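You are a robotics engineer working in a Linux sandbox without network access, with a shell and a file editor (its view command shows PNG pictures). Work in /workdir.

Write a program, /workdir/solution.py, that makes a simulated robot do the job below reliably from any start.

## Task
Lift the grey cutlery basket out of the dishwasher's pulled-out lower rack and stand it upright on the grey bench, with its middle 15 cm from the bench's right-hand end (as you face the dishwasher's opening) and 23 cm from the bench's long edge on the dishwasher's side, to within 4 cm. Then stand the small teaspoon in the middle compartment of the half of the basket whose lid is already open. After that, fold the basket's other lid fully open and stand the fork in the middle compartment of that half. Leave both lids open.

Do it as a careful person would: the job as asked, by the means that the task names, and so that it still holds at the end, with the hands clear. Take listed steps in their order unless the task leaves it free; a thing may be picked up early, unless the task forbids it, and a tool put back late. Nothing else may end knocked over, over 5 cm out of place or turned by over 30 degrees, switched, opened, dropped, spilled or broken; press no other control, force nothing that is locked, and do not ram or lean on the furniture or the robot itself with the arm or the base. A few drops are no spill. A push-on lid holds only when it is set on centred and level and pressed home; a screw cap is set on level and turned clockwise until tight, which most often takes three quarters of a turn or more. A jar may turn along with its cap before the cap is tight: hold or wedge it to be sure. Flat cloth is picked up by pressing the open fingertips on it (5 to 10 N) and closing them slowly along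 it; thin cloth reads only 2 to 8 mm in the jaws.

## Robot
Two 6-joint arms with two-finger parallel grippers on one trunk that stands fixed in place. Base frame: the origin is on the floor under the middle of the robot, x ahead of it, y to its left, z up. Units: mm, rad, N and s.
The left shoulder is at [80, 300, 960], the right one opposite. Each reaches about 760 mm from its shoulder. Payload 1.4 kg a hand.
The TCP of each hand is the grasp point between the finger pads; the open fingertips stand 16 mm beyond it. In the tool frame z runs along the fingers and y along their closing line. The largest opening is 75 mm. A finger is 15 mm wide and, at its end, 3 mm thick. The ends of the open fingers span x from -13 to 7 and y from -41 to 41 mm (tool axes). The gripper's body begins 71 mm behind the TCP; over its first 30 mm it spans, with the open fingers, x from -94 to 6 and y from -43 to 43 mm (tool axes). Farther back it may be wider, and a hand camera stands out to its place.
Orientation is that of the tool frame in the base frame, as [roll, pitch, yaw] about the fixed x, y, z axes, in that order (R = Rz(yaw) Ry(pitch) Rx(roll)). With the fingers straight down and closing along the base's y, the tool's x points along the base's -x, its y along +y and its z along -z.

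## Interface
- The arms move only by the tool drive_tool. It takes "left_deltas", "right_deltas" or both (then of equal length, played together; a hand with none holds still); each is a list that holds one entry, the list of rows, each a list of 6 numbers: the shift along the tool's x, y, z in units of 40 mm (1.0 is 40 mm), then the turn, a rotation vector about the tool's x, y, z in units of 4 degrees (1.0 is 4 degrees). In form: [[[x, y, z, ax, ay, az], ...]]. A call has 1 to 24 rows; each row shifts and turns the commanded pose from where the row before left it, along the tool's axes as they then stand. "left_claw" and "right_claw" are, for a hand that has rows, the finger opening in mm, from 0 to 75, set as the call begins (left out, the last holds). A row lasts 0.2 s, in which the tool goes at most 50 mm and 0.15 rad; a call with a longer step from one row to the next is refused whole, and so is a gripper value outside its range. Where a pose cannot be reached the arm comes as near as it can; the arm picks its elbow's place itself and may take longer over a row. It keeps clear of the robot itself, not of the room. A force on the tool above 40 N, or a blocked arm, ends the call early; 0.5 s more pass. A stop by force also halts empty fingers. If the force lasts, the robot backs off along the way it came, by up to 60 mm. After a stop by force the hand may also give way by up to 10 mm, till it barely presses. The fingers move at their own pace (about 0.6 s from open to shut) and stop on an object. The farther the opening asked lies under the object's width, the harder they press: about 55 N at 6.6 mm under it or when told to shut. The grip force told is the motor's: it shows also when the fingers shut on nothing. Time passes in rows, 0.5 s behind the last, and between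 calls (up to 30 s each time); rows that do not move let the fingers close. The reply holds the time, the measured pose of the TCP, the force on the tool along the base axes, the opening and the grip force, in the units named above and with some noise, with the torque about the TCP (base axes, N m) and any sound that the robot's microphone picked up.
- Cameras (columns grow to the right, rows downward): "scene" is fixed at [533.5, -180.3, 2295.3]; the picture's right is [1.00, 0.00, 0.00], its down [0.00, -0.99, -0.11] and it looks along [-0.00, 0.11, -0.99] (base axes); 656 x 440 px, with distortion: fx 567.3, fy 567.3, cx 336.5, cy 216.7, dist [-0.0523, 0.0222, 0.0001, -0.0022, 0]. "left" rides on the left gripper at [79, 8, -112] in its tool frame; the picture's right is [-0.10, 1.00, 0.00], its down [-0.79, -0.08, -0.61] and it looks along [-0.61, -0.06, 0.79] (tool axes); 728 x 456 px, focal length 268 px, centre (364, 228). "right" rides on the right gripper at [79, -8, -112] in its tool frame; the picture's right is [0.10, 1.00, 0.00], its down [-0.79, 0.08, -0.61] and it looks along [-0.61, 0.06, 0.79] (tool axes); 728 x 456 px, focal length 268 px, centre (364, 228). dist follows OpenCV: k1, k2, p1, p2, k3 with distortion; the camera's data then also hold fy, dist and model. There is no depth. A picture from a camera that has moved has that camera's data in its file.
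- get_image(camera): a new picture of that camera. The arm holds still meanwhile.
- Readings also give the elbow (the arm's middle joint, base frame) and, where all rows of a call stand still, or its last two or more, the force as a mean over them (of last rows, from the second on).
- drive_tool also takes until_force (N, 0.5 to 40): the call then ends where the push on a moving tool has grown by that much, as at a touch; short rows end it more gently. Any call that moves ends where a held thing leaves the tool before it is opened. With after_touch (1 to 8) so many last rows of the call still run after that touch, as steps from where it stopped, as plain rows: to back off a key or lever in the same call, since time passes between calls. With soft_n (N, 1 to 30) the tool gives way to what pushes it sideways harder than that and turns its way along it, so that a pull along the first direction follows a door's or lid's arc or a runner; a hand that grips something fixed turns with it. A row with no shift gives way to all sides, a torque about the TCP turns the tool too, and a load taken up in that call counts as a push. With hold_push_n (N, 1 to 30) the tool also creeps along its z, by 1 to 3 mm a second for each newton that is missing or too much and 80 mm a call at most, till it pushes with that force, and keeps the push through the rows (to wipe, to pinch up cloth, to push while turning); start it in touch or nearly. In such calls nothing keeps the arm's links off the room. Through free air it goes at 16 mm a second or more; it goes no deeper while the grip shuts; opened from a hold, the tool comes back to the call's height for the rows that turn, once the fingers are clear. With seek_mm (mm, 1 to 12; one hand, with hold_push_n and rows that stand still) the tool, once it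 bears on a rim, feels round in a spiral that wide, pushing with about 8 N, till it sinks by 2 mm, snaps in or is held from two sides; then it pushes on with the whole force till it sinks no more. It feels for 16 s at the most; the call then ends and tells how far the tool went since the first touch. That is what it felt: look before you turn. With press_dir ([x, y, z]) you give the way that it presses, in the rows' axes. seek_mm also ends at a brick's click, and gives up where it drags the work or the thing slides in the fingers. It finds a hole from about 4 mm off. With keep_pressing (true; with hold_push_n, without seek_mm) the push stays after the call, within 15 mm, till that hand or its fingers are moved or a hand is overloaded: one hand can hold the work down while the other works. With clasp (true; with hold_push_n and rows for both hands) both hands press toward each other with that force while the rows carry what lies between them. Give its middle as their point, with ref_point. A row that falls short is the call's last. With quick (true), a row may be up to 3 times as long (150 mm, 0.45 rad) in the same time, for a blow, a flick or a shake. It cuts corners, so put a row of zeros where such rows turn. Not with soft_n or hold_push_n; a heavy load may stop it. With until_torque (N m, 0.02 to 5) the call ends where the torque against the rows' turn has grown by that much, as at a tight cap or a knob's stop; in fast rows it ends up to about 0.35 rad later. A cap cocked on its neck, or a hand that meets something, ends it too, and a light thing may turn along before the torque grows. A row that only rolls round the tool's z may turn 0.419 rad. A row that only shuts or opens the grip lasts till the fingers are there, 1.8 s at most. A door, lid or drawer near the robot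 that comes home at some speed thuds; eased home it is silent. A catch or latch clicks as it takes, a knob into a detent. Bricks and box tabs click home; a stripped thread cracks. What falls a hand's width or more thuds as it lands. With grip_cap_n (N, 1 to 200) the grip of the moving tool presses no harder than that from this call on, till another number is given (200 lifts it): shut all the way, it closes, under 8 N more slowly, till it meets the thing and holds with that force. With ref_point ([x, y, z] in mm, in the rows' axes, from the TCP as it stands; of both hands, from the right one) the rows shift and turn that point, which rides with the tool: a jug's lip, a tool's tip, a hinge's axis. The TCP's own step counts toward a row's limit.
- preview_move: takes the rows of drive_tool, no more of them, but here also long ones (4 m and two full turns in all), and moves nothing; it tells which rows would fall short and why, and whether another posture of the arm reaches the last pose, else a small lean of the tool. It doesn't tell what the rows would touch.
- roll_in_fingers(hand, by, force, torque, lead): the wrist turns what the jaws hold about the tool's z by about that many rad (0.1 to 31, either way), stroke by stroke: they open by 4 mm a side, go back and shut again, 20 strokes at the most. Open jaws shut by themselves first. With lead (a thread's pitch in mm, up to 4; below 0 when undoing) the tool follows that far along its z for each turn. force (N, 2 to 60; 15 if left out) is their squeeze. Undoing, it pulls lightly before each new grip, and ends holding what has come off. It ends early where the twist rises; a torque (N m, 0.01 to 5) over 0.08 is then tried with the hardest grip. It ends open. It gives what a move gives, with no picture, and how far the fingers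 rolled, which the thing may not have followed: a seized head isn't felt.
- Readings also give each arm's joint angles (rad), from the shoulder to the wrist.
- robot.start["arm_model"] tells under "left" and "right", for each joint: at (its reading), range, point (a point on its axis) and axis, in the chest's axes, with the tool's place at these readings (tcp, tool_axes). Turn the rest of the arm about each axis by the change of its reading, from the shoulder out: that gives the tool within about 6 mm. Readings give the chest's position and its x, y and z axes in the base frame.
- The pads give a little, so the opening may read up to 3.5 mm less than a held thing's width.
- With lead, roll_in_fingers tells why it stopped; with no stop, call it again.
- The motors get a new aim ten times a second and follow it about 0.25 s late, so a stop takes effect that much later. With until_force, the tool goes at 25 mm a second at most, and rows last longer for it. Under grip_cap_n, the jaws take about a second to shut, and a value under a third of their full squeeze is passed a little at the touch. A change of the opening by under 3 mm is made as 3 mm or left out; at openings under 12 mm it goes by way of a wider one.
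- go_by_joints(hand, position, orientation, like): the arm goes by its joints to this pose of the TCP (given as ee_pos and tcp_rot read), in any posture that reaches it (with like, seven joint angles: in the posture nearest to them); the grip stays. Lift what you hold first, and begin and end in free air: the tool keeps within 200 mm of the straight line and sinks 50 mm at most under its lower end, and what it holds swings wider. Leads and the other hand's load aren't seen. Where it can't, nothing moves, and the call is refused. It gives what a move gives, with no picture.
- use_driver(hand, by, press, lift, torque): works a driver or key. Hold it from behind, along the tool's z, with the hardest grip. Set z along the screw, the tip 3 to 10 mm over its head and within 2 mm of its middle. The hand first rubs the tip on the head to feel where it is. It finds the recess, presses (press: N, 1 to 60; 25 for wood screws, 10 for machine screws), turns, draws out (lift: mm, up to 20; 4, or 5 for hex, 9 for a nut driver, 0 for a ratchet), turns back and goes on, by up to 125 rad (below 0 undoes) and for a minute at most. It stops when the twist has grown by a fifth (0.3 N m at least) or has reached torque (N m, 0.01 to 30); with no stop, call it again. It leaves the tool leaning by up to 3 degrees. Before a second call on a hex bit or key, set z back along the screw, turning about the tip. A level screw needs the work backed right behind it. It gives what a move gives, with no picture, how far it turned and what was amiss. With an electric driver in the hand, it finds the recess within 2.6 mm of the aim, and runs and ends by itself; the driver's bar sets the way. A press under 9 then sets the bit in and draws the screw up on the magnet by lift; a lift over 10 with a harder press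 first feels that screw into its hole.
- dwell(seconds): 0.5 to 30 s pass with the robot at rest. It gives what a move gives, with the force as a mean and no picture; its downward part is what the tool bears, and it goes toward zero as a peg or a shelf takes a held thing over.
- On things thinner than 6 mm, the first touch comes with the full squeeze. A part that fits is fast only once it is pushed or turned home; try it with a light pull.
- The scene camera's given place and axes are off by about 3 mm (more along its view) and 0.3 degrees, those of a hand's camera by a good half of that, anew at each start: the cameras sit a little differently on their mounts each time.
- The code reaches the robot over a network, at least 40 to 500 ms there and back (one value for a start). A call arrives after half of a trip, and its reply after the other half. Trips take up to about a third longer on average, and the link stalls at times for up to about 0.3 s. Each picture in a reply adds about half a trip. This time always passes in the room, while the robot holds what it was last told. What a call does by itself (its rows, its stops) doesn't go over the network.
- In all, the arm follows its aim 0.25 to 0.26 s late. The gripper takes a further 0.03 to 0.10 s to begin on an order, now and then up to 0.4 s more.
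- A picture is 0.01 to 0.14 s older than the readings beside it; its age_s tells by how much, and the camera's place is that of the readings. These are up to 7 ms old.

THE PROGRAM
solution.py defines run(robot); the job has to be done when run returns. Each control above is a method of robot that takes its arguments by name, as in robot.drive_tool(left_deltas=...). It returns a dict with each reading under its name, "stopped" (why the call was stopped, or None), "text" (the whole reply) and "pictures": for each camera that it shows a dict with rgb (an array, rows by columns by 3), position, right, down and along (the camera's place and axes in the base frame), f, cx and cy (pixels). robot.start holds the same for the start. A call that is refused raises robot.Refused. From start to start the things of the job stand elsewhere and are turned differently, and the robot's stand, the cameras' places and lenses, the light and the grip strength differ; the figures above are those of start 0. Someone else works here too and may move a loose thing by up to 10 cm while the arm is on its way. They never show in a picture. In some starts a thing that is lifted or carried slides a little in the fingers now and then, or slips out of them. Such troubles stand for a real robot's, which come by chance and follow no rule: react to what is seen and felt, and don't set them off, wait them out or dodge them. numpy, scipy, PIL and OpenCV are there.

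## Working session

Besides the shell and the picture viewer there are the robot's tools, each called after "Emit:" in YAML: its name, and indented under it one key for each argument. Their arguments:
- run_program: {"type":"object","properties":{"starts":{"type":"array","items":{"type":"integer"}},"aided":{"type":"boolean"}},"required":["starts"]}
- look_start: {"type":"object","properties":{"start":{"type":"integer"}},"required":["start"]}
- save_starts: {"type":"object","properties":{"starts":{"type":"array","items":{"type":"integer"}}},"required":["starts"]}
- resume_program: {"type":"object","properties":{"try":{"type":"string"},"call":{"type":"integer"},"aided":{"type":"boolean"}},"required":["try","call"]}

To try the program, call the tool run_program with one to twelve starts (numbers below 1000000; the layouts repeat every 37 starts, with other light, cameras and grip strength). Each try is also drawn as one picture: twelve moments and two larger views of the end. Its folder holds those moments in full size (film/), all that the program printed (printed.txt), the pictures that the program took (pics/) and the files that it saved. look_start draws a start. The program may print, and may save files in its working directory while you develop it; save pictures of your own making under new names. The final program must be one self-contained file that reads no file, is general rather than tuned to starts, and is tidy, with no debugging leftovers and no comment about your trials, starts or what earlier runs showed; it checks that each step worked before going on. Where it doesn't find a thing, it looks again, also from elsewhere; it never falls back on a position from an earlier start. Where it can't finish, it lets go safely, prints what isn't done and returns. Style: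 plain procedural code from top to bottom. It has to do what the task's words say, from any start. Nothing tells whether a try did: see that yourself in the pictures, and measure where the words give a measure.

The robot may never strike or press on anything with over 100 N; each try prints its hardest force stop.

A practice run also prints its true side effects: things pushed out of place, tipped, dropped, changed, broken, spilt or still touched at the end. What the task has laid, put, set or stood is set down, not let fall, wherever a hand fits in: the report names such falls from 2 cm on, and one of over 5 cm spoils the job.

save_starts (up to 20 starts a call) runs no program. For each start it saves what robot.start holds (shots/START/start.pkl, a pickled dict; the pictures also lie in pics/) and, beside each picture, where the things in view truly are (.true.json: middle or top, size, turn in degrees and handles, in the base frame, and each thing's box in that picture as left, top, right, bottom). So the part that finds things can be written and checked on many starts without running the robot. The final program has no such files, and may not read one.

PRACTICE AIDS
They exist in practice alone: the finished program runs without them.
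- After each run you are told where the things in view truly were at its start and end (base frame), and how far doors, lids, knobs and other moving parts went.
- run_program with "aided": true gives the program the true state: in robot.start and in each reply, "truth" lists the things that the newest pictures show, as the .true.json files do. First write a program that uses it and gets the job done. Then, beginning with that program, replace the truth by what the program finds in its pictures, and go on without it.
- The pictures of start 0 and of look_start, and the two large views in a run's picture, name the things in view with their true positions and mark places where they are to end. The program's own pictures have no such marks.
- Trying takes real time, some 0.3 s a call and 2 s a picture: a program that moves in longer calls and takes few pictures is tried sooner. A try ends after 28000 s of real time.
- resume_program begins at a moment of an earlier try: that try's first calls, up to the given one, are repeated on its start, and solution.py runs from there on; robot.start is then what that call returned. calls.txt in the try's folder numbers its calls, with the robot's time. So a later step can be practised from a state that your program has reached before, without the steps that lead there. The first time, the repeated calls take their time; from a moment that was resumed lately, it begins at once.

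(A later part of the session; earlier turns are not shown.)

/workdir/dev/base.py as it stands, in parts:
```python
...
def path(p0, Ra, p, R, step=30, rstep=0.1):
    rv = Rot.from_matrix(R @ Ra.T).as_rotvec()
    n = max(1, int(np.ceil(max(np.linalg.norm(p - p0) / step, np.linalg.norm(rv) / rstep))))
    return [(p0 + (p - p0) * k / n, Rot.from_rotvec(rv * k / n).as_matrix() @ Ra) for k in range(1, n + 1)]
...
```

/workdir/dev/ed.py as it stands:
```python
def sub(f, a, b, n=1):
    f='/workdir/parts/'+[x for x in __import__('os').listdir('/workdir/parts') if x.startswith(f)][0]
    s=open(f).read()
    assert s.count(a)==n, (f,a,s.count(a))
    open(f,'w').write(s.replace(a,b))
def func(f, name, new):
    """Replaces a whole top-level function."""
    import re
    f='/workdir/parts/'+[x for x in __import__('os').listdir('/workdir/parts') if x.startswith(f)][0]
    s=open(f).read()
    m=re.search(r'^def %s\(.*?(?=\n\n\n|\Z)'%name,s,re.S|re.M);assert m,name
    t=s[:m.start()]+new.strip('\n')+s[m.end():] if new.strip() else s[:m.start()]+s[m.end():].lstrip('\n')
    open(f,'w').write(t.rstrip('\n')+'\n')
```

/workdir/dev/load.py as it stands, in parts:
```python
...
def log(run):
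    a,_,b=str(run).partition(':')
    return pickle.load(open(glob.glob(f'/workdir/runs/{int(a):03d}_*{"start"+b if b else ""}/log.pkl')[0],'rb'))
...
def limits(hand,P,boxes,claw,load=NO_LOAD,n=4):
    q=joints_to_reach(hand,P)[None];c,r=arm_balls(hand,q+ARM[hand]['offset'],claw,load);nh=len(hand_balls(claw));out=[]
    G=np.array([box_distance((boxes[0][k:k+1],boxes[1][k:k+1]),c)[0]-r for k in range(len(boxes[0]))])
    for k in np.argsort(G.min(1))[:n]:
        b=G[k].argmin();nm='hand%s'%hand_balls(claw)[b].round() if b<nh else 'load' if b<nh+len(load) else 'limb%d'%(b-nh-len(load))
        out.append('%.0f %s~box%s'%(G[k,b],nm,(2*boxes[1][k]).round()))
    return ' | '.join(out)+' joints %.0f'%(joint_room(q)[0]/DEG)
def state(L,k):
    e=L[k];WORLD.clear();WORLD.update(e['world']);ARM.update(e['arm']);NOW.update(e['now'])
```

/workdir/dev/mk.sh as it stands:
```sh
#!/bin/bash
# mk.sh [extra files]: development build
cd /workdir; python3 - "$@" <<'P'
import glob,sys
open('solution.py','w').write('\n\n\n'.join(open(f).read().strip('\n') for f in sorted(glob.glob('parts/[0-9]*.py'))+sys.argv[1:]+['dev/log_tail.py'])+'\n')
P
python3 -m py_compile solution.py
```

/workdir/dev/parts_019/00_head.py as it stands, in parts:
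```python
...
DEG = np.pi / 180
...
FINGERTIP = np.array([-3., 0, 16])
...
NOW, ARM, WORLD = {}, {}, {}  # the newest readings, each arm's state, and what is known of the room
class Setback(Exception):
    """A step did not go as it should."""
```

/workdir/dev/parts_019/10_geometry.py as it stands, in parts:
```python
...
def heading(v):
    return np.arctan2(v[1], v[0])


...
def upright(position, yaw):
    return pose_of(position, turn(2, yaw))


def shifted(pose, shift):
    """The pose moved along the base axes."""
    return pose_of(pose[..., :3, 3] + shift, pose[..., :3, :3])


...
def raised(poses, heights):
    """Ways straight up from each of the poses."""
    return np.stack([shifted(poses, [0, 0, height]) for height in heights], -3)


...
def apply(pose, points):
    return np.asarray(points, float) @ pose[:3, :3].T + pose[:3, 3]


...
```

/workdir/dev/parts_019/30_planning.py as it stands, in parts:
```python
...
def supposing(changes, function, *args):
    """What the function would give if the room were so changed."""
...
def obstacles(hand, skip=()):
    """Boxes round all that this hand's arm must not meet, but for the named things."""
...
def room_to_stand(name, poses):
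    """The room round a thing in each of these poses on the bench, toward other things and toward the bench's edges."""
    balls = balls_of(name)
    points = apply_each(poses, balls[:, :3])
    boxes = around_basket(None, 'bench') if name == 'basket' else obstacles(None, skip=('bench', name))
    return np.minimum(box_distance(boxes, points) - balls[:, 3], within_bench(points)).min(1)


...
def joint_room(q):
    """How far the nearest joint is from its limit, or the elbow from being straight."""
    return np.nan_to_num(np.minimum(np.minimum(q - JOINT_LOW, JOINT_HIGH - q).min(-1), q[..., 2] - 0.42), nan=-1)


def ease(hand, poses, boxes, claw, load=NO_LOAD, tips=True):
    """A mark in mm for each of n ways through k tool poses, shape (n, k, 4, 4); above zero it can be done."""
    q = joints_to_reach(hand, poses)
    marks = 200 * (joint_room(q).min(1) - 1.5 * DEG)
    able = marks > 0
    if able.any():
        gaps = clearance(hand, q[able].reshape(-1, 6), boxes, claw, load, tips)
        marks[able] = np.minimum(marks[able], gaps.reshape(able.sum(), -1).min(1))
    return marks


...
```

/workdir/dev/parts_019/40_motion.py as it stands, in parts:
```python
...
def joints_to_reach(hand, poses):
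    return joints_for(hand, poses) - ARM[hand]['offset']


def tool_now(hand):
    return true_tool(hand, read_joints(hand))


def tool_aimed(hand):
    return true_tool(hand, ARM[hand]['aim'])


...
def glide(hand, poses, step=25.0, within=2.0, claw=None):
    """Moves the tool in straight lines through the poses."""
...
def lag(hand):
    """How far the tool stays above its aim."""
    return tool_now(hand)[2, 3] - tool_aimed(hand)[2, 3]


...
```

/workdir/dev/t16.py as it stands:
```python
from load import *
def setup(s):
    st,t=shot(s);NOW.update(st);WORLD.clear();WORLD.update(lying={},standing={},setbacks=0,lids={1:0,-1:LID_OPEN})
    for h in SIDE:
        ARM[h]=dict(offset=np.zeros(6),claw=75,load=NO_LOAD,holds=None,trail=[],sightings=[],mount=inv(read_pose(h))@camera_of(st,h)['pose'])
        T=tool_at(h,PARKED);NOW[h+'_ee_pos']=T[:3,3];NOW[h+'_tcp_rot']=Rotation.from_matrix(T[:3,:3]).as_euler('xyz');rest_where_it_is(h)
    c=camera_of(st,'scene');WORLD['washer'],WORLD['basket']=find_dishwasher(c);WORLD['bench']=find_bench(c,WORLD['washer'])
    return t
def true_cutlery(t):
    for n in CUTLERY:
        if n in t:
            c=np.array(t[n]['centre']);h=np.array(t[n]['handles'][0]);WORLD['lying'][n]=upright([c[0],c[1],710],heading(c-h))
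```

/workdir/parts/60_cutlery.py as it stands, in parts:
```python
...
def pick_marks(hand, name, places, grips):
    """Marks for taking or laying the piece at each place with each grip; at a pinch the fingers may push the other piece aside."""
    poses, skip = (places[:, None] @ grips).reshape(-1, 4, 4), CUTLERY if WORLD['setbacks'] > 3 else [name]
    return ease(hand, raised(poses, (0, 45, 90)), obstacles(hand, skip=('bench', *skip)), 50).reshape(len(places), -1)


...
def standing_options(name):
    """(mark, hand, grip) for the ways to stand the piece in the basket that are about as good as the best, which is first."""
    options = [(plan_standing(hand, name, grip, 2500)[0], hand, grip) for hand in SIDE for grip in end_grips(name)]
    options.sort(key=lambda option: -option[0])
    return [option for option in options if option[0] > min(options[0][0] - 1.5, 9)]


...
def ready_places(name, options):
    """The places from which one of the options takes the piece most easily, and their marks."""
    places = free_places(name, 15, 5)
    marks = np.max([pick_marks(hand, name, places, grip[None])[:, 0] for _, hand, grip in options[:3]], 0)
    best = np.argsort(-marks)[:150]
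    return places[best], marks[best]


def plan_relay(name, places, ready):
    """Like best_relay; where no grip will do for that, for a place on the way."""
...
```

```bash
cd /workdir; export OMP_NUM_THREADS=1 OPENBLAS_NUM_THREADS=1; cat dev/t35.py; cat > dev/t84.py <<'P'
from load import *
import load
for run in sys.argv[1:]:
    st,L=log(run)
    k=next(k for k,e in enumerate(L) if 'stand_piece' in e['where'] and 'teaspoon' in e['world']['standing'] and 'fork' in e['world']['lying'] and e['world']['lids'][1]>1)
    state(L,k);t=time.time()
    opts=standing_options('fork')
    print(run,k,WORLD['basket'][:3,3],' '.join('%.0f%s%.0f/%.0f%s' % (m, h[0], np.arcsin(-g[2, 2]) / DEG, apply(g, FINGERTIP)[0], 'u' if g[2, 0] < 0 else '') for m, h, g in opts))
    places,marks=ready_places('fork',opts)
    for i in (0,10,40,149):
        P=places[i];ms=[pick_marks(h,'fork',P[None],g[None]).max() for _,h,g in opts[:3]];j=int(np.argmax(ms));h,g=opts[j][1:]
        print('   ',P[:2,3],round(heading(P[:,0])/DEG),marks[i].round(1),j,joints_to_reach(h,P@g)/DEG,limits(h,P@g,obstacles(h,skip=('bench','fork')),50,n=1))
    m,h,g,sk,P=plan_relay('fork',places,marks);print('   relay',round(m,1),h,P[:2,3],round(heading(P[:,0])/DEG),[round(pick_marks(h,'fork',P[None],g[None]).max()) for _,h,g in opts],round(time.time()-t,1))
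P
python3 dev/t84.py 20:53 20:54 20:58 20:62 19:13
python3 - <<'P'
import sys;sys.path.insert(0,'dev')
from ed import *
sub('30',"""    marks = 200 * (joint_room(q).min(1) - 1.5 * DEG)
""","""    spare_reach = np.nan_to_num(516 * (1 - np.cos(q[..., 2] / 2 - 0.12)))
    marks = np.minimum(200 * (joint_room(q) - 1.5 * DEG), 1.3 * spare_reach - 3).min(1)
""")
sub('60',"raised(poses, (0, 45, 90))","raised(poses, (-12, 40, 90))")
P
echo; python3 dev/t84.py 20:53 20:54 20:58 20:62 19:13
```

```text
from t16 import *
def pick_up(*a): pass
import t16,load
def _lay(hand,place): WORLD['lying'][_lay.name]=place
def _pick(hand,name,hold,skew=None): _lay.name=name
def _put(hand): WORLD['standing'][_lay.name]=HALF[_lay.name];WORLD['lying'].pop(_lay.name);print('  in by',hand)
G=make_room.__globals__;G.update(pick_up=_pick,lay_down=_lay,put_in_basket=_put,place_basket=lambda:None)
for s in map(int,sys.argv[1:]):
    t=setup(s);true_cutlery(t);t0=time.time();print('== start',s)
    try:
        WORLD['stand']=supposing({'lying':{}},plan_stand)
        for n in list(WORLD['lying']): make_room(n)
        hand,grip,stand=plan_carry()
        WORLD['basket']=WORLD['stand'];print(' time %.1f'%(time.time()-t0),'lid %.1f %s'%plan_lid(1)[:2])
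        stand_piece('teaspoon');WORLD['lids'][1]=LID_OPEN;stand_piece('fork');print(' time %.1f'%(time.time()-t0))
    except Setback as e: print('SETBACK',e)
20:53 196 [389.  -76.3 707.6] 13r64/-72 13r56/-72 13r56/-56 13r64/-56 12r74/-56 10r56/-72u 10r48/-72u 10r56/-56u 10r48/-56u 9r64/-56u
    [444.8 132. ] -15 54.2 2 [  67.1   81.4   43.5   52.8  122.  -100.9] 66 hand[  4.  48. -55.   2.]~box[100. 120.  50.] joints 17
    [414.8 117. ] -20 42.0 2 [ 69.7  80.7  44.7  57.3 122.3 -91.8] 42 hand[ -44.    0. -165.   31.]~box[242. 864.  63.] joints 21
    [429.7 192. ] -5 29.3 1 [  71.9   85.8   34.3   54.1  121.4 -107.1] 30 hand[ -44.    0. -165.   31.]~box[242. 864.  63.] joints 10
    [384.8  86.9] -10 6.5 0 [  71.3   60.5   83.7   34.5  114.  -101.2] 6 hand[ -44.    0. -165.   31.]~box[242. 864.  63.] joints 17
   relay 36.0 left [474.7 147.1] -90 [-205, -205, -205, -205, -205, -205, -205, -205, -205, -205] 11.8
20:54 308 [327.1 -43.  708.4] 13r56/-72 13r56/-56 13r74/-56 13r64/-72 13r64/-56 10r56/-72u 10r48/-72u 10r56/-56u 10r48/-56u
    [423.9 194.6] -5 20.8 1 [  70.9   83.6   35.    48.6  121.3 -107.9] 35 limb3~box[20. 13. 79.] joints 10
    [288.8 284.4] 120 12.2 0 [ 50.1  74.7  53.9  34.4  56.8 112.8] 12 limb6~box[20. 90. 14.] joints 5
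    [364.1 134.5] 0 6.5 2 [  69.5   57.1   81.8   31.7  103.4 -112.3] 15 hand[ -6.  34. -73.  12.]~box[100. 120.  50.] joints 6
    [408.9 239.6] 5 -1.5 0 [  74.4   81.1   40.3   41.6  120.1 -115.5] 9 hand[ -44.    0. -165.   31.]~box[242. 864.  63.] joints 2
   relay 14.3 left [303.9 239.4] 125 [-7, 3, 14, 1, 11, -1, 0, 4, 1] 7.7
20:58 163 [329.8 -44.2 710.4] 13r56/-72 13r56/-56 13r74/-56 13r64/-72 13r64/-56 10r56/-72u 10r48/-72u 10r56/-56u 10r48/-56u
    [432.9 179.9] -5 24.2 1 [  69.5   77.    48.1   40.   121.6 -108.7] 47 limb6~box[20. 13. 79.] joints 9
    [297.9 239.9] 125 15.0 2 [ 52.2  75.2  43.5  51.4  73.7 107.6] 24 limb6~box[20. 90. 14.] joints 10
    [387.9 164.9] -5 8.2 2 [  68.6   68.6   57.2   44.8  104.3 -107.2] 50 hand[ -6.  34. -73.  12.]~box[100. 120.  50.] joints 11
    [372.9 239.9] 10 -1.1 0 [  77.4   70.9   61.2   28.7  120.1 -116.8] -24 hand[ -44.    0. -165.   31.]~box[242. 864.  63.] joints 1
   relay 22.8 left [282.9 254.9] 125 [2, 12, 23, 11, 20, 3, -1, 14, 9] 7.1
20:62 163 [330.2 -32.3 705.9] 13r56/-72 13r56/-56 13r64/-72 13r64/-56 11r74/-56 10r48/-72u
    [421.5 177.7] 105 -0.0 0 [ 32.9  72.8  62.2  35.9  55.9 116.5] -34 hand[-84.  34. -73.  12.]~box[600. 638.  80.] joints 1
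    [436.4 207.7] 0 -0.5 2 [  68.9   86.    30.    57.3  112.1 -108.1] -69 limb2~box[200. 124. 256.] joints 6
    [316.4 222.5] 115 -1.8 0 [ 43.3  68.5  71.6  30.6  56.  117. ] -44 hand[ -44.    0. -135.   31.]~box[100. 120.  50.] joints 1
    [481.4 207.8] 5 -8.3 2 [  63.8   84.6   33.3   51.2  110.1 -118.9] -91 limb2~box[200. 124. 256.] joints -1
   relay -0.2 left [346.4 192.6] 15 [-81, -6, 0, -7, -11, -57] 8.6
19:13 237 [328.  -91.8 712.2] 13r74/-56 13r56/-72 13r64/-56 13r64/-72 13r56/-56 10r56/-72u 10r48/-72u 10r56/-56u 10r48/-56u 9r64/-56u
    [286.9 226.6] 125 41.3 2 [ 49.7  71.2  59.1  42.6  65.  104.6] 45 limb6~box[20. 90. 14.] joints 13
    [452.1 136.9] -10 38.0 1 [  68.4   74.3   56.8   41.   123.3 -105.6] 55 hand[ -44.    0. -165.   31.]~box[242. 864.  63.] joints 12
    [316.9 226.6] 125 29.5 2 [ 47.2  78.1  44.5  51.4  64.7 101.9] 29 limb5~box[20. 90. 14.] joints 16
    [331.9 211.7] 115 18.2 2 [ 45.8  67.9  66.1  36.1  65.9 111.3] 22 hand[ -44.    0. -165.   31.]~box[100. 120.  50.] joints 7
   relay 36.0 left [286.9 226.6] 125 [34, 23, 41, 31, 33, 24, 20, 34, 30, 40] 7.4

20:53 196 [389.  -76.3 707.6] 13r64/-72 13r56/-72 13r56/-56 13r64/-56 12r74/-56 10r56/-72u 10r48/-72u 10r56/-56u 10r48/-56u 9r64/-56u
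    [429.8 102. ] -15 42.5 0 [  67.    69.8   63.6   45.6  114.1 -100.3] 50 hand[  4.  48. -55.   2.]~box[100. 120.  50.] joints 18
    [414.8 117. ] -10 36.4 0 [  69.    67.6   68.3   41.6  113.8 -103.7] 36 hand[ -44.    0. -165.   31.]~box[242. 864.  63.] joints 14
    [459.7 147.1] -10 22.9 1 [  67.6   79.9   46.6   48.2  121.5 -106.3] 63 hand[ -44.    0. -165.   31.]~box[242. 864.  63.] joints 12
    [414.8 117. ] 0 5.3 1 [  70.2   61.5   87.2   21.4  120.1 -115. ] 15 hand[ -44.    0. -165.   31.]~box[242. 864.  63.] joints 3
   relay 35.5 left [474.7 147.1] -120 [-205, -205, -205, -205, -205, -205, -205, -205, -205, -205] 10.1
20:54 308 [327.1 -43.  708.4] 13r56/-72 13r56/-56 13r74/-56 13r64/-72 13r64/-56 10r56/-72u 10r48/-72u 10r56/-56u 10r48/-56u
    [364.  149.5] 0 15.6 2 [  70.2   60.1   75.6   35.1  103.5 -111.6] 27 hand[  4.  48. -55.   2.]~box[100. 120.  50.] joints 6
    [394.  179.6] -5 10.9 2 [  68.6   75.2   44.3   52.2  103.8 -108.1] 58 limb6~box[20. 55. 20.] joints 10
    [349.1 119.5] 0 5.1 2 [  70.7   53.6   89.2   28.1  103.6 -111.1] 7 hand[-45.  48. -55.   2.]~box[  5. 226. 128.] joints 7
    [393.9 194.6] 5 -2.2 1 [  72.9   67.5   69.3   25.4  119.7 -117.1] 10 hand[ -44.    0. -165.   31.]~box[242. 864.  63.] joints 1
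   relay 12.0 left [288.9 239.4] 125 [-11, -1, 12, -3, 7, -10, -13, 0, -4] 9.2
20:58 163 [329.8 -44.2 710.4] 13r56/-72 13r56/-56 13r74/-56 13r64/-72 13r64/-56 10r56/-72u 10r48/-72u 10r56/-56u 10r48/-56u
    [432.9 179.9] -5 24.2 1 [  69.5   77.    48.1   40.   121.6 -108.7] 47 limb6~box[20. 13. 79.] joints 9
    [417.9 194.9] 0 12.8 1 [  71.    73.6   55.3   34.1  120.9 -112.7] 34 hand[ -44.    0. -165.   31.]~box[242. 864.  63.] joints 5
    [342.9 119.9] -10 7.1 2 [ 72.2  58.1  79.   35.9 104.8 -98.4] 11 hand[ -44.    0. -165.   31.]~box[242. 864.  63.] joints 20
    [372.9 164.9] 5 -1.5 2 [  69.2   60.2   74.7   33.2  103.3 -116.9] 35 hand[ -6.  34. -73.  12.]~box[100. 120.  50.] joints 1
   relay 11.5 left [312.9 239.9] 120 [-18, -7, 11, -6, 5, -14, -10, -7, -11] 7.2
20:62 163 [330.2 -32.3 705.9] 13r56/-72 13r56/-56 13r64/-72 13r64/-56 11r74/-56 10r48/-72u
    [421.5 177.7] 105 -0.0 0 [ 32.9  72.8  62.2  35.9  55.9 116.5] -34 hand[-84.  34. -73.  12.]~box[600. 638.  80.] joints 1
    [436.4 207.7] 0 -0.5 2 [  68.9   86.    30.    57.3  112.1 -108.1] -69 limb2~box[200. 124. 256.] joints 6
    [436.4 192.7] 105 -1.9 0 [ 33.3  78.3  50.4  41.9  56.  117. ] -44 hand[-84.  34. -73.  12.]~box[600. 638.  80.] joints 1
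    [526.5 177.9] 0 -8.3 0 [  60.8   84.5   37.7   42.9  117.3 -118.8] -80 limb2~box[200. 124. 256.] joints -1
   relay -0.2 left [346.4 192.6] 15 [-81, -6, 0, -7, -11, -57] 10.9
19:13 237 [328.  -91.8 712.2] 13r74/-56 13r56/-72 13r64/-56 13r64/-72 13r56/-56 10r56/-72u 10r48/-72u 10r56/-56u 10r48/-56u 9r64/-56u
    [377.1 106.8] -10 40.3 0 [  68.1   60.7   76.5   39.2  105.7 -104. ] 43 hand[ -44.    0. -165.   31.]~box[242. 864.  63.] joints 14
    [377.1  91.8] -15 31.9 0 [ 67.6  60.8  76.4  40.6 105.9 -99.3] 37 hand[  4.  48. -55.   2.]~box[100. 120.  50.] joints 19
    [362.1 106.7] -15 26.3 0 [ 70.   62.8  72.2  43.5 106.  -96.8] 30 hand[-84.  34. -73.  12.]~box[242. 864.  63.] joints 21
    [391.9 211.8] 110 14.6 2 [ 41.7  76.1  48.9  44.7  66.  112.3] 19 hand[-91.  48. -55.   2.]~box[600. 638.  80.] joints 6
   relay 36.0 left [286.9 226.6] 125 [28, 23, 38, 31, 26, 24, 20, 30, 30, 13] 10.7
```

```bash
cd /workdir; export OMP_NUM_THREADS=1 OPENBLAS_NUM_THREADS=1; python3 - <<'P'
import sys;sys.path.insert(0,'dev')
from ed import *
func('40','sink_to_touch','''
def sink_to_touch(hand, most, expected=np.inf, firmly=5.0):
    """Lowers the hand till it no longer follows its aim and a push from below is felt.

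    At first, and well above the height at which the tool is expected to stop, it may be only friction that holds it.
    """
    likely, force = min(tool_now(hand)[2, 3] - 4, expected + 7), NOW[hand + '_force'][2]
    for _ in range(int(most / 4)):
        before = lag(hand)
        glide(hand, shifted(tool_aimed(hand), [0, 0, -4]), within=None)
        felt = tool_now(hand)[2, 3] < likely and NOW[hand + '_force'][2] > 2.6
        if lag(hand) > (min(max(firmly, before + 2.6), 3 * firmly + 1) if felt else 18) or NOW[hand + '_force'][2] > force + 15:
            return
    raise Setback('the %s hand meets nothing below it' % hand)
''')
P
cat > dev/x_slide.py <<'P'
_plan_carry = plan_carry
def plan_carry():
    r = np.random.default_rng(int(abs(WORLD['basket'][0, 3]) * 100))
    for _ in range(200):
        a = r.uniform(0, 2 * np.pi)
        s = shifted(WORLD['stand'] @ upright([0, 0, 0], r.uniform(-.35, .35)), r.uniform(55, 95) * np.array([np.cos(a), np.sin(a), 0]))
        if room_to_stand('basket', s[None])[0] > 15: break
    print('TEST stand', s[:3, 3], heading(s[:, 0]) / DEG)
    return supposing({'stand': s}, _plan_carry)
def stand_piece(name): pass
def open_lid(half): pass
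def check_the_end(): pass
def make_room(name): pass
P
dev/mk.sh dev/x_slide.py; (timeout 560 python3 dev/t35.py 0 5 12 27 > /tmp/a.txt 2>&1 &) ; timeout 560 python3 dev/t35.py 22 13 21 8 > /tmp/b.txt 2>&1; cat /tmp/a.txt /tmp/b.txt | cut -c1-200
```

```text
== start 0
stand [332.4 -33.  710. ] -104.9 worth 21.57952880859375 21.57952880859375 5
room for teaspoon 36.0 36.0
room for fork 18.923614501953125 18.923614501953125
carry right [-56.8  -5.    0. ] 1.0 6.0 [332.4 -33.  710. ] -104.9 22.47584484038905
 time 2.8 lid 47.6 right
teaspoon options 11l56/-48 10l64/-48 [30.  26.2]
  in by left
fork options 13r56/-72 13r56/-56 13r64/-56 10r64/-72 10r74/-56 10r56/-72u 10r48/-72u 10r56/-56u 10r48/-56u [-191.4 -192.7 -191.9 -190.6 -192.   -40.4  -36.9  -40.4  -36.9]
relay fork 14.332437853751255 left [304. 203. 710.] 60.09999999999999 [-0.6  0.  -0.8] 0.0
fork options 13r56/-72 13r56/-56 13r64/-56 10r64/-72 10r74/-56 10r56/-72u 10r48/-72u 10r56/-56u 10r48/-56u [-203.2 -204.  -203.5 -202.7 -203.5   -5.5  -18.     1.1  -12.7]
relay fork 16.287071228027344 left [409.  203.1 710. ] 0.09999999999999377 [-0.4  0.  -0.9] 0.0
fork options 13r56/-72 13r56/-56 13r64/-56 10r64/-72 10r74/-56 10r56/-72u 10r48/-72u 10r56/-56u 10r48/-56u [   7.3   16.3   11.9    6.7 -205.2   -2.8   -0.9 -205.2   10.8]
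  in by right
 time 22.3
== start 5
stand [330.4 -72.5 710. ] -105.0 worth 24.182373046875 24.182373046875 6
room for teaspoon 27.253173828125 27.253173828125
room for fork 36.0 36.0
carry right [-57.   0.   0.] 1.0 6.0 [330.4 -72.5 710. ] -105.0 23.1961669921875
 time 3.3 lid 42.5 right
teaspoon options 11l56/-48 10l64/-48 [-205.2 -205.2]
relay teaspoon 27.253173828125 left [524.  253.2 710. ] -85.10000000000001 [-0.4  0.  -0.9] 0.0
teaspoon options 11l56/-48 10l64/-48 [30. 30.]
  in by left
fork options 13r64/-72 13r56/-72 13r56/-56 13r64/-56 10r74/-56 10r56/-72u 10r48/-72u 10r56/-56u 10r48/-56u [-205.2 -205.2 -205.2 -205.2 -205.2 -205.2 -205.2 -205.2 -205.2]
relay fork 30.547500610351562 left [433.8 148.3 710. ] -5.100000000000002 [-0.3  0.  -1. ] 0.0
fork options 13r64/-72 13r56/-72 13r56/-56 13r64/-56 10r74/-56 10r56/-72u 10r48/-72u 10r56/-56u 10r48/-56u [28.1 30.  24.5 21.5 15.4 30.  24.8 28.4 30. ]
  in by right
 time 16.2
== start 12
stand [376.5 -86.8 710. ] -104.9 worth 20.041188382095527 20.041188382095527 5
room for teaspoon 36.0 36.0
room for fork 36.0 36.0
carry right [-57.   0.   0.] 1.0 3.0 [376.5 -86.8 710. ] -104.9 22.96124267578125
 time 2.6 lid 27.8 right
teaspoon options 12l56/-48 10l64/-48 [-40.1 -47.6]
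relay teaspoon 36.0 left [337.1 115.1 710. ] -149.9 [-0.4  0.  -0.9] 0.0
teaspoon options 12l56/-48 10l64/-48 [22.4 30. ]
  in by left
fork options 13r56/-72 13r56/-56 13r64/-56 10r64/-72 10r74/-56 10r56/-72u 10r48/-72u 10r56/-56u 10r48/-56u [-205.2 -205.2 -205.2 -205.2 -205.2 -205.2 -205.2 -205.2 -205.2]
relay fork 20.835250854492188 left [336.9 220.1 710. ] 120.09999999999998 [ 0.  0. -1.] 0.0
fork options 13r56/-72 13r56/-56 13r64/-56 10r64/-72 10r74/-56 10r56/-72u 10r48/-72u 10r56/-56u 10r48/-56u [-1.1  9.2 20.8 10.4  9.4 -0.6 -5.3 10.7  6. ]
  in by right
 time 14.9
== start 27
stand [376.9 -39.9 710. ] -95.0 worth 22.919097900390625 22.919097900390625 7
room for teaspoon 36.0 36.0
room for fork 36.0 36.0
carry right [-57.   0.   0.] 1.0 6.0 [376.9 -39.9 710. ] -95.0 19.990484724820277
 time 3.5 lid 27.4 right
teaspoon options 11l56/-48 10l64/-48 [-50.5 -50.1]
relay teaspoon 36.0 left [566.3 275.4 710. ] -69.89999999999999 [ 0.4  0.  -0.9] 0.0
teaspoon options 11l56/-48 10l64/-48 [30. 30.]
  in by left
fork options 13r56/-72 13r64/-56 13r64/-72 13r56/-56 10r74/-56 [-32.   -3.5 -13.2 -16.1  -4.2]
relay fork 29.856849670410156 left [431.5 155.2 710. ] -4.900000000000015 [ 0.  0. -1.] 0.0
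fork options 13r56/-72 13r64/-56 13r64/-72 13r56/-56 10r74/-56 [29.9 22.7 29.2 25.7 16.7]
  in by right
 time 15.2
== start 22
stand [ 264.5 -286.9  710. ] 10.200000000000003 worth -2.954254150390625 3.5525665283203125 10
room for teaspoon 36.0 36.0
room for fork 36.0 36.0
carry right [-53.6  19.5   0. ] -1.0 6.0 [ 588.7 -225.9  710. ] -104.79999999999998 21.176760975983488
 time 6.3 lid -5.1 left
teaspoon options -0l74/-48 -0r64/-48 -2r56/-48 [-205.2 -205.2 -205.2]
relay teaspoon 36.0 right [492.4  10.7 710. ] -99.79999999999998 [-0.6  0.  -0.8] 0.0
teaspoon options -0l74/-48 -0r64/-48 -2r56/-48 [  30.  -205.2 -205.2]
  in by left
fork options 10l64/-56 9l56/-56 [-205.2 -205.2]
relay fork 36.0 left [386.5 -32.1 710. ] -124.80000000000003 [-0.4  0.  -0.9] 0.0
fork options 10l64/-56 9l56/-56 [30. 30.]
  in by left
 time 23.6
== start 13
stand [338.3 -87.3 710. ] -104.9 worth 24.029052734375 24.029052734375 5
room for teaspoon 9.5 9.5
room for fork 36.0 36.0
carry right [-57.   0.   0.] 1.0 6.0 [338.3 -87.3 710. ] -104.9 23.0401611328125
 time 3.9 lid 32.7 right
teaspoon options 11l56/-48 10l64/-48 [-205.2 -205.2]
relay teaspoon 9.5 left [474.8 223.9 710. ] -79.90000000000003 [-0.4  0.  -0.9] 14.999999999999998
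teaspoon options 11l56/-48 10l64/-48 [30. 30.]
  in by left
fork options 13r64/-72 13r56/-72 13r56/-56 13r64/-56 10r74/-56 10r56/-72u 10r48/-72u 10r56/-56u 10r48/-56u [-205.2 -205.2 -205.2 -205.2 -205.2 -205.2 -205.2 -205.2 -205.2]
relay fork 29.366500854492188 left [294.7 238.6 710. ] 125.10000000000001 [ 0.  0. -1.] 0.0
fork options 13r64/-72 13r56/-72 13r56/-56 13r64/-56 10r74/-56 10r56/-72u 10r48/-72u 10r56/-56u 10r48/-56u [29.4 17.4 20.2 26.1  9.6 16.4 26.6 11.4 27.1]
  in by right
 time 18.5
== start 21
stand [328.8 -36.3 710. ] -104.70000000000002 worth 21.467075668470198 21.467075668470198 5
room for teaspoon 36.0 36.0
room for fork 36.0 36.0
carry right [-56.8  -5.    0. ] 1.0 6.0 [328.8 -36.3 710. ] -104.70000000000002 22.51954601226405
 time 2.3 lid 46.6 right
teaspoon options 11l56/-48 10l64/-48 [-205.2    1.1]
relay teaspoon 36.0 left [479.8 226.2 710. ] -84.80000000000001 [ 0.  0. -1.] 0.0
teaspoon options 11l56/-48 10l64/-48 [30. 30.]
  in by left
fork options 13r56/-72 13r56/-56 13r64/-72 13r64/-56 10r74/-56 10r56/-72u 10r48/-72u 10r56/-56u 10r48/-56u [-135.5 -139.2 -133.9 -137.4 -138.   -46.9  -46.2  -48.6  -47.9]
relay fork 13.758419805593764 left [405.  180.9 710. ] 0.2000000000000003 [-0.4  0.  -0.9] 0.0
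fork options 13r56/-72 13r56/-56 13r64/-72 13r64/-56 10r74/-56 10r56/-72u 10r48/-72u 10r56/-56u 10r48/-56u [ 4.8 18.2  9.7 15.7 10.2  1.7 -4.9 17.7 11.1]
  in by right
 time 16.4
== start 8
stand [331.3 -27.8 710. ] -105.1 worth 24.040434218410837 24.040434218410837 5
room for teaspoon 10.9814453125 10.9814453125
room for fork 36.0 1.2324395179748535
early relay fork 36.0 left [364.1 208.1 710. ] 59.800000000000004 [-0.3  0.  -1. ] 0.0
carry right [-56.8  -5.    0. ] 1.0 6.0 [331.3 -27.8 710. ] -105.1 22.6674341958578
 time 4.2 lid 29.3 right
teaspoon options 11l56/-48 10l64/-48 [-115.7 -114.4]
relay teaspoon 10.175949096679688 left [559.4 267.4 710. ] -70.19999999999997 [ 0.1  0.  -1. ] 0.0
teaspoon options 11l56/-48 10l64/-48 [30. 30.]
  in by left
fork options 13r56/-72 13r56/-56 13r64/-56 13r64/-72 10r74/-56 10r56/-72u 10r48/-72u 10r56/-56u 10r48/-56u [-218.6 -218.7 -218.6 -218.5 -218.6  -48.2  -46.4  -52.3  -50.6]
relay fork 16.36085129374795 left [409.1 208.  710. ] -0.19999999999998755 [-0.3  0.  -1. ] 0.0
fork options 13r56/-72 13r56/-56 13r64/-56 13r64/-72 10r74/-56 10r56/-72u 10r48/-72u 10r56/-56u 10r48/-56u [   7.5   16.4    4.5    6.8 -205.2 -205.2   -0.7 -205.2    5.3]
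  in by right
 time 16.8
```

Emit:
run_program:
  starts: [0,5,12,17]
  aided: true

```text
start 0: the program ran to its end; ended at 113 s after 55 calls; force stops 0; side effects: none; picture: runs/021_start0/film.png
truly, at the start (base frame, mm): cutlery basket middle [696.0, -236.0, 946.0], turned 165.0 degrees; loading bench top [1000.0, 85.0, 710.0], turned -180.0 degrees; teaspoon middle [428.0, 250.0, 717.0], turned -57.0 degrees; right basket lid middle [649.0, -224.0, 965.0], turned to -0.0 degrees (shut 0.0, open 86.0); fork middle [223.0, 226.0, 721.0], turned 66.0 degrees; basket middle right well top [659.0, -226.0, 840.0], turned 165.0 degrees; steel dishwasher lower rack middle [710.0, -292.0, 880.0], slid to 525.0 (shut 0.0, open 525.0); left basket lid middle [710.0, -240.0, 1001.0], turned to 86.0 degrees (shut 0.0, open 86.0); steel dishwasher door middle [717.0, -266.0, 764.0], turned to 90.0 degrees (shut 0.0, open 90.0)
truly, at the end (base frame, mm): cutlery basket middle [326.0, 23.0, 819.0], turned -87.0 degrees; loading bench top [1000.0, 85.0, 710.0], turned -180.0 degrees; teaspoon middle [428.0, 250.0, 717.0], turned -57.0 degrees; basket middle left well top [324.0, 62.0, 713.0], turned -87.0 degrees; right basket lid middle [328.0, -26.0, 838.0], turned to -0.0 degrees (shut 0.0, open 86.0); fork middle [223.0, 226.0, 721.0], turned 66.0 degrees; basket middle right well top [328.0, -16.0, 713.0], turned -87.0 degrees; left basket lid middle [325.0, 37.0, 874.0], turned to 86.0 degrees (shut 0.0, open 86.0)
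truly, parts that move: right basket lid turns from 0 (shut) to 86 (open) degrees: -0 at the start, -0 to -0 on the way, -0 at the end; steel dishwasher lower rack slides from 0 (shut) to 525 (open) mm: 525 at the start, 525 to 525 on the way, 525 at the end; left basket lid turns from 0 (shut) to 86 (open) degrees: 86 at the start, 85.9 to 86 on the way, 86 at the end; steel dishwasher door turns from 0 (shut) to 90 (open) degrees: 90 at the start, 90 to 90 on the way, 90 at the end; steel dishwasher tablet cover slides from 0 (shut) to 66 (open) mm: 66 at the start, 66 to 66 on the way, 66 at the end; steel dishwasher cover release key slides from 0 (shut) to 2 (open) mm: -0 at the start, -0 to -0 on the way, -0 at the end
090423583984375
slide 2 4 0.4721360206604004 right [ -60.  -110.5  109. ] [ 0.  0. -1.] room 22.090423583984375
slide 1 4 0.4721360206604004 right [ -60.  -110.5  109. ] [ 0.  0. -1.] room 22.090423583984375
Setback: there is no way to slide the basket to its place
   at call 53 t 109.2 ['place_basket', 'slide_basket', 'plan_slide']
basket off by [-7.4 75.9  0. ]
slide 4 4 0.4721360206604004 right [ -60.  -110.5  109. ] [ 0.  0. -1.] room 22.090423583984375
slide 3 4 0.4721360206604004 right [ -60.  -110.5  109. ] [ 0.  0. -1.] room 22.090423583984375
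slide 2 4 0.4721360206604004 right [ -60.  -110.5  109. ] [ 0.  0. -1.] room 22.090423583984375
slide 1 4 0.4721360206604004 right [ -60.  -110.5  109. ] [ 0.  0. -1.] room 22.090423583984375
Setback: there is no way to slide the basket to its place
   at call 54 t 109.2 ['place_basket', 'slide_basket', 'plan_slide']
basket off by [-7.4 75.9  0. ]
slide 4 4 0.47212934494018555 right [ -60.  -110.5  109. ] [ 0.  0. -1.] room 22.090423583984375
slide 3 4 0.47212934494018555 right [ -60.  -110.5  109. ] [ 0.  0. -1.] room 22.090423583984375
slide 2 4 0.47212934494018555 right [ -60.  -110.5  109. ] [ 0.  0. -1.] room 22.090423583984375
slide 1 4 0.47212934494018555 right [ -60.  -110.5  109. ] [ 0.  0. -1.] room 22.090423583984375
Setback: there is no way to slide the basket to its place
   at call 55 t 109.2 ['place_basket', 'slide_basket', 'plan_slide']
Traceback (most recent call last):
  File "solution.py", line 1699, in run
    try: _run(_Spy(robot))
         ~~~~^^^^^^^^^^^^^
  File "solution.py", line 1652, in run
    while steps and attempt(*steps[0][1:]):
                    ~~~~~~~^^^^^^^^^^^^^^^
  File "solution.py", line 1633, in attempt
    _note(trouble)  #D
    ~~~~~^^^^^^^^^
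  File "solution.py", line 1696, in _note
    if not isinstance(trouble, (Setback, WORLD['robot'].Refused)) or _SEEN.count(_SEEN[-1]) >= 5: raise trouble
                                                                                                  ^^^^^^^^^^^^^
  File "solution.py", line 1629, in attempt
    step(*args)
    ~~~~^^^^^^^
  File "solution.py", line 1278, in place_basket
    slide_basket()
    ~~~~~~~~~~~~^^
  File "solution.py", line 1245, in slide_basket
    hand, grip, way = plan_slide()
                      ~~~~~~~~~~^^
  File "solution.py", line 1240, in plan_slide
    raise Setback('there is no way to slide the basket to its place')
<run_path>.Setback: there is no way to slide the basket to its place

start 5: the program ran to its end; ended at 134 s after 71 calls; force stops 0; side effects: none; picture: runs/021_start5/film.png
truly, at the start (base frame, mm): cutlery basket middle [696.0, -286.0, 946.0], turned 165.0 degrees; loading bench top [1000.0, 35.0, 710.0], turned -180.0 degrees; teaspoon middle [509.0, 199.0, 717.0], turned 136.0 degrees; right basket lid middle [649.0, -274.0, 965.0], turned to -0.0 degrees (shut 0.0, open 86.0); fork middle [321.0, 310.0, 721.0], turned -20.0 degrees; steel dishwasher lower rack middle [710.0, -342.0, 880.0], slid to 525.0 (shut 0.0, open 525.0); left basket lid middle [710.0, -290.0, 1001.0], turned to 86.0 degrees (shut 0.0, open 86.0); steel dishwasher door middle [717.0, -316.0, 764.0], turned to 90.0 degrees (shut 0.0, open 90.0)
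truly, at the end (base frame, mm): cutlery basket middle [334.0, -84.0, 819.0], turned -106.0 degrees; loading bench top [1000.0, 35.0, 710.0], turned -180.0 degrees; teaspoon middle [509.0, 199.0, 717.0], turned 136.0 degrees; right basket lid middle [321.0, -131.0, 838.0], turned to -0.0 degrees (shut 0.0, open 86.0); fork middle [321.0, 310.0, 721.0], turned -20.0 degrees; basket middle right well top [323.0, -122.0, 713.0], turned -106.0 degrees; left basket lid middle [338.0, -70.0, 874.0], turned to 86.0 degrees (shut 0.0, open 86.0)
truly, parts that move: right basket lid turns from 0 (shut) to 86 (open) degrees: -0 at the start, -0 to -0 on the way, -0 at the end; steel dishwasher lower rack slides from 0 (shut) to 525 (open) mm: 525 at the start, 525 to 525 on the way, 525 at the end; left basket lid turns from 0 (shut) to 86 (open) degrees: 86 at the start, 84.9 to 86 on the way, 86 at the end; steel dishwasher door turns from 0 (shut) to 90 (open) degrees: 90 at the start, 90 to 90 on the way, 90 at the end; steel dishwasher tablet cover slides from 0 (shut) to 66 (open) mm: 66 at the start, 66 to 66 on the way, 66 at the end; steel dishwasher cover release key slides from 0 (shut) to 2 (open) mm: -0 at the start, -0 to -0 on the way, -0 at the end
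find teaspoon [508.7 211.  710. ] {'teaspoon': array([506.6, 194.4]), 'fork': array([320.2, 306.2])}
basket off by [ 365.7 -190.6  127.4]
stand [332.5 -74.7 710. ] -105.0 worth 24.182373046875 24.182373046875 6
TEST stand [339.7  18.1 710. ] -115.40657026582547
carry right [-56.1  -9.9   0. ] 1.0 6.0 [339.7  18.1 710. ] -115.40657026582547 22.42716610977967
basket seen [  1.  -11.7   0.6] [ 66.4 -57.   24. ]
26 lifted r t 55.9 p [ 694.8 -292.7 1213.4] err [  4.8  -2.2 -37.9] [-0.2  5.6  0. ] F [-5.5, 1.3, -5.5] open 13.4
29 foot miss [ -9.6  -9.2 209.3] r t 66.9 p [ 351.1   31.  1130.5] err [  3.7  -0.5 -20.2] [-2.4  3.5 -0.8] F [-0.8, -1.4, 0.6] open 13.2
held miss [-3.5 13.5  0. ] 2.478630541860021
31 foot miss [-11.  -10.5 188.9] r t 68.4 p [ 354.2   16.  1110.1] err [  2.7  -1.  -22.6] [-2.6  3.7 -0.6] F [3.8, 2.6, -1.2] open 13.2
32 foot miss [-11.2 -11.  135. ] r t 70.0 p [ 352.8   14.6 1056.3] err [  1.3  -2.4 -18.8] [-2.4  3.4 -0.8] F [-2.2, 0.0, 0.2] open 13.2
held miss [-0.1 -0.1  0. ] 0.03373661914752402
34 foot miss [-12.4 -11.   76.2] r t 71.9 p [351.4  14.3 997.5] err [ -0.1  -2.7 -18.8] [-2.3  3.3 -0.7] F [0.8, 0.2, -0.5] open 13.2
35 foot miss [-12.5 -11.6  32.3] r t 73.4 p [350.9  13.9 953.7] err [ -0.7  -3.2 -17.6] [-2.3  3.2 -0.7] F [0.8, 0.7, 0.4] open 13.2
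45 touch r t 82.7 p [352.6  15.6 934.6] err [ 1.  -1.5  3.3] [ 0.3 -0.2 -0.6] F [-1.5, -0.2, 3.5] open 13.2
46 righted r t 84.7 p [345.5  -2.  932.1] err [3.7 1.5 8.1] [ 1.2 -1.  -0.5] F [2.1, 0.5, 4.1] open 13.2
48 let go r t 87.3 p [345.9  -2.  932.3] err [ 0.4 -0.   0.2] [ 0.1  0.1 -0.1] F [-0.7, -0.1, 1.2] open 36.2
basket off by [10.9 99.4  0.1]
slide 5 5 13.54610824584961 right [ -45.  -110.5  109. ] [ 0.  0. -1.] room 24.182373046875
basket seen [ 3.3 -7.   0.4] [ 88.1 -65.6  24. ]
basket seen [-1.8  3.2 -1.2] [76.7 -2.  12. ]
62 rim r t 116.6 p [259.6  89.7 832.8] err [-0.6 -1.8 -1.5] [-0.4  0.3  0.3] F [1.0, 0.9, 0.7] open 4.8
65 slid r t 122.2 p [238.5  -9.5 833.7] err [ 0.3 -0.2 -0.5] [-0.1  0.2 -0.4] F [2.2, 4.4, -3.3] open 4.8
basket off by [-0.1 14.3  0. ]
Done.

start 12: the program ran to its end; ended at 104 s after 54 calls; force stops 0; side effects: none; picture: runs/021_start12/film.png
truly, at the start (base frame, mm): cutlery basket middle [746.0, -286.0, 946.0], turned 165.0 degrees; loading bench top [1050.0, 35.0, 710.0], turned -180.0 degrees; teaspoon middle [393.0, 112.0, 717.0], turned 73.0 degrees; right basket lid middle [699.0, -274.0, 965.0], turned to -0.0 degrees (shut 0.0, open 86.0); fork middle [332.0, 281.0, 721.0], turned -153.0 degrees; basket middle right well top [709.0, -276.0, 840.0], turned 165.0 degrees; steel dishwasher lower rack middle [760.0, -342.0, 880.0], slid to 525.0 (shut 0.0, open 525.0); left basket lid middle [760.0, -290.0, 1001.0], turned to 86.0 degrees (shut 0.0, open 86.0); steel dishwasher door middle [767.0, -316.0, 764.0], turned to 90.0 degrees (shut 0.0, open 90.0)
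truly, at the end (base frame, mm): cutlery basket middle [748.0, -288.0, 946.0], turned 165.0 degrees; loading bench top [1050.0, 35.0, 710.0], turned -180.0 degrees; teaspoon middle [393.0, 112.0, 717.0], turned 73.0 degrees; right basket lid middle [701.0, -275.0, 965.0], turned to -0.0 degrees (shut 0.0, open 86.0); fork middle [332.0, 281.0, 721.0], turned -153.0 degrees; left basket lid middle [762.0, -292.0, 1001.0], turned to 85.9 degrees (shut 0.0, open 86.0); steel dishwasher lower rack middle [760.0, -342.0, 880.0], slid to 525.0 (shut 0.0, open 525.0); steel dishwasher door middle [767.0, -316.0, 764.0], turned to 90.0 degrees (shut 0.0, open 90.0); steel dishwasher tablet cover middle [803.0, -72.0, 814.0], slid to 66.0 (shut 0.0, open 66.0)
truly, parts that move: right basket lid turns from 0 (shut) to 86 (open) degrees: -0 at the start, -0 to -0 on the way, -0 at the end; steel dishwasher lower rack slides from 0 (shut) to 525 (open) mm: 525 at the start, 525 to 525 on the way, 525 at the end; left basket lid turns from 0 (shut) to 86 (open) degrees: 86 at the start, 85.9 to 86 on the way, 85.9 at the end; steel dishwasher door turns from 0 (shut) to 90 (open) degrees: 90 at the start, 90 to 90 on the way, 90 at the end; steel dishwasher tablet cover slides from 0 (shut) to 66 (open) mm: 66 at the start, 66 to 66 on the way, 66 at the end; steel dishwasher cover release key slides from 0 (shut) to 2 (open) mm: -0 at the start, -0 to -0 on the way, -0 at the end
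-31.3 997.1] err [  1.4  -0.8 -17.1] [-1.7  3.7 -0.3] F [-1.0, 1.0, 0.2] open 13.3
33 foot miss [ 2.   7.7 60.2] r t 73.3 p [413.7 -27.4 982.8] err [-5.8  3.1 13.2] [ 1.2 -2.   3.4] F [-2.9, -0.2, 7.1] open 13.3
Setback: the basket meets something on its way down
   at call 33 t 73.3 ['place_basket', 'set_basket_down']
Setback: the right arm finds no free way
   at call 54 t 104.4 ['place_basket', 'find_basket', '<genexpr>', 'look_from_above', 'park', 'travel']
Setback: the right arm finds no free way
   at call 54 t 104.4 ['place_basket', 'find_basket', '<genexpr>', 'look_from_above', 'park', 'travel']
Setback: the right arm finds no free way
   at call 54 t 104.4 ['place_basket', 'find_basket', '<genexpr>', 'look_from_above', 'park', 'travel']
Setback: the right arm finds no free way
   at call 54 t 104.4 ['place_basket', 'find_basket', '<genexpr>', 'look_from_above', 'park', 'travel']
Setback: the right arm finds no free way
   at call 54 t 104.4 ['place_basket', 'find_basket', '<genexpr>', 'look_from_above', 'park', 'travel']
Traceback (most recent call last):
  File "solution.py", line 1699, in run
    try: _run(_Spy(robot))
         ~~~~^^^^^^^^^^^^^
  File "solution.py", line 1652, in run
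    while steps and attempt(*steps[0][1:]):
                    ~~~~~~~^^^^^^^^^^^^^^^
  File "solution.py", line 1633, in attempt
    _note(trouble)  #D
    ~~~~~^^^^^^^^^
  File "solution.py", line 1696, in _note
    if not isinstance(trouble, (Setback, WORLD['robot'].Refused)) or _SEEN.count(_SEEN[-1]) >= 5: raise trouble
                                                                                                  ^^^^^^^^^^^^^
  File "solution.py", line 1629, in attempt
    step(*args)
    ~~~~^^^^^^^
  File "solution.py", line 1268, in place_basket
    find_basket()
    ~~~~~~~~~~~^^
  File "solution.py", line 1012, in find_basket
    if not any(spot_basket(look_from_above()) for _ in range(3)):
           ~~~^^^^^^^^^^^^^^^^^^^^^^^^^^^^^^^^^^^^^^^^^^^^^^^^^^
  File "solution.py", line 1012, in <genexpr>
    if not any(spot_basket(look_from_above()) for _ in range(3)):
                           ~~~~~~~~~~~~~~~^^
  File "solution.py", line 971, in look_from_above
    park(hand)
    ~~~~^^^^^^
  File "solution.py", line 821, in park
    travel(hand, PARKED, within=None)
    ~~~~~~^^^^^^^^^^^^^^^^^^^^^^^^^^^
  File "solution.py", line 802, in travel
    raise Setback('the %s arm finds no free way' % hand)
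<run_path>.Setback: the right arm finds no free way

start 17: the program ran to its end; ended at 133 s after 75 calls; force stops 0; side effects: none; picture: runs/021_start17/film.png
truly, at the start (base frame, mm): cutlery basket middle [696.0, -236.0, 946.0], turned 165.0 degrees; loading bench top [1000.0, 85.0, 710.0], turned -180.0 degrees; teaspoon middle [413.0, 182.0, 717.0], turned -103.0 degrees; right basket lid middle [649.0, -224.0, 965.0], turned to -0.0 degrees (shut 0.0, open 86.0); fork middle [229.0, 208.0, 721.0], turned -56.0 degrees; basket middle right well top [659.0, -226.0, 840.0], turned 165.0 degrees; steel dishwasher lower rack middle [710.0, -292.0, 880.0], slid to 525.0 (shut 0.0, open 525.0); left basket lid middle [710.0, -240.0, 1001.0], turned to 86.0 degrees (shut 0.0, open 86.0); steel dishwasher door middle [717.0, -266.0, 764.0], turned to 90.0 degrees (shut 0.0, open 90.0)
truly, at the end (base frame, mm): cutlery basket middle [329.0, -36.0, 819.0], turned -105.0 degrees; loading bench top [1000.0, 85.0, 710.0], turned -180.0 degrees; teaspoon middle [413.0, 182.0, 717.0], turned -103.0 degrees; basket middle left well top [339.0, 2.0, 713.0], turned -105.0 degrees; right basket lid middle [317.0, -83.0, 838.0], turned to -0.0 degrees (shut 0.0, open 86.0); fork middle [229.0, 208.0, 721.0], turned -56.0 degrees; left basket lid middle [333.0, -21.0, 874.0], turned to 86.0 degrees (shut 0.0, open 86.0)
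truly, parts that move: right basket lid turns from 0 (shut) to 86 (open) degrees: -0 at the start, -0 to -0 on the way, -0 at the end; steel dishwasher lower rack slides from 0 (shut) to 525 (open) mm: 525 at the start, 525 to 525 on the way, 525 at the end; left basket lid turns from 0 (shut) to 86 (open) degrees: 86 at the start, 85.9 to 86 on the way, 86 at the end; steel dishwasher door turns from 0 (shut) to 90 (open) degrees: 90 at the start, 90 to 90 on the way, 90 at the end; steel dishwasher tablet cover slides from 0 (shut) to 66 (open) mm: 66 at the start, 66 to 66 on the way, 66 at the end; steel dishwasher cover release key slides from 0 (shut) to 2 (open) mm: -0 at the start, -0 to -0 on the way, -0 at the end
find teaspoon [412.3 181.6 710. ] {'teaspoon': array([417.1, 174.8])}
find fork [229.1 210.7 710. ] {'fork': array([232.5, 213.3])}
basket off by [ 365.8 -188.2  127.2]
stand [331.3 -33.9 710. ] -104.70000000000002 worth 24.19363407089432 24.19363407089432 5
TEST stand [310.2 -95.1 710. ] -92.25918180293235
carry right [-56.1   9.9   0. ] 1.0 6.0 [310.2 -95.1 710. ] -92.25918180293235 22.23698056290467
basket seen [-7.2  2.7  0.5] [ 75.8 -75.   24. ]
26 lifted r t 57.6 p [ 690.4 -228.  1215. ] err [  4.8   2.3 -36.1] [-1.4  5.4  0.5] F [-12.5, -3.0, -9.2] open 13.0
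29 foot miss [ -4.1  -3.3 209.7] r t 70.3 p [ 313.   -79.6 1132.2] err [ 3.5  0.  -9.9] [-0.9  2.  -0.7] F [0.2, -2.0, 0.5] open 13.0
held miss [ 9.1  0.7 -0. ] 0.49355907287664386
31 foot miss [ -5.9  -4.3 187.9] r t 71.4 p [ 304.9  -80.9 1110.4] err [  4.2  -0.5 -12. ] [-1.   2.7 -0.3] F [6.0, -0.4, -1.6] open 13.0
32 foot miss [ -7.3  -4.1 130.8] r t 72.8 p [ 301.9  -80.8 1053.2] err [  1.2  -0.4 -11.3] [-1.   2.3 -0.3] F [0.2, -1.3, 0.3] open 13.0
held miss [ 0.9 -0.2  0. ] -0.1436789110023007
34 foot miss [-9.  -4.5 76.6] r t 74.4 p [298.8 -81.3 999.1] err [-0.9 -1.1 -9.8] [-0.9  2.1 -0.5] F [0.5, -0.9, 0.0] open 13.0
35 foot miss [-9.5 -4.9 29.1] r t 75.9 p [298.7 -81.8 951.6] err [ -1.   -1.6 -10.6] [-0.9  2.3 -0.5] F [-2.6, -1.4, 1.5] open 13.0
45 touch r t 83.7 p [298.4 -81.3 928.2] err [-1.3 -1.1  6. ] [ 0.7 -3.1  0.7] F [-2.1, -1.8, 5.6] open 13.0
46 righted r t 85.5 p [ 298.6 -102.3  925.1] err [-0.2  0.7 10.1] [ 1.  -3.   1.6] F [-0.4, 3.0, 6.0] open 13.3
48 let go r t 87.9 p [ 297.5 -103.8  923.5] err [-1.1 -1.5 -1.6] [0.1 0.5 0.3] F [-1.1, 0.7, 0.8] open 36.3
basket off by [-20.3 -53.    0. ]
slide 4 4 12.093204498291016 right [-78.5  45.  109. ] [ 0.  0. -1.] room 23.224908421134558
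basket seen [-5.8  4.8  8.4] [  68.9 -117.8   24. ]
basket seen [  1.9   1.6 -13.9] [ 91.6 -34.6  15. ]
65 rim r t 116.8 p [351.9 -14.6 833.4] err [1.1 1.1 4. ] [ 0.6 -0.1 -0.2] F [-0.3, 0.0, 8.8] open 4.6
69 slid r t 121.7 p [386.5  37.5 831.2] err [-1.4 -0.3  1.8] [0.1 0.7 0.1] F [-9.4, -9.9, 8.9] open 4.6
basket off by [-0.9 12.3 -0. ]
Done.
```

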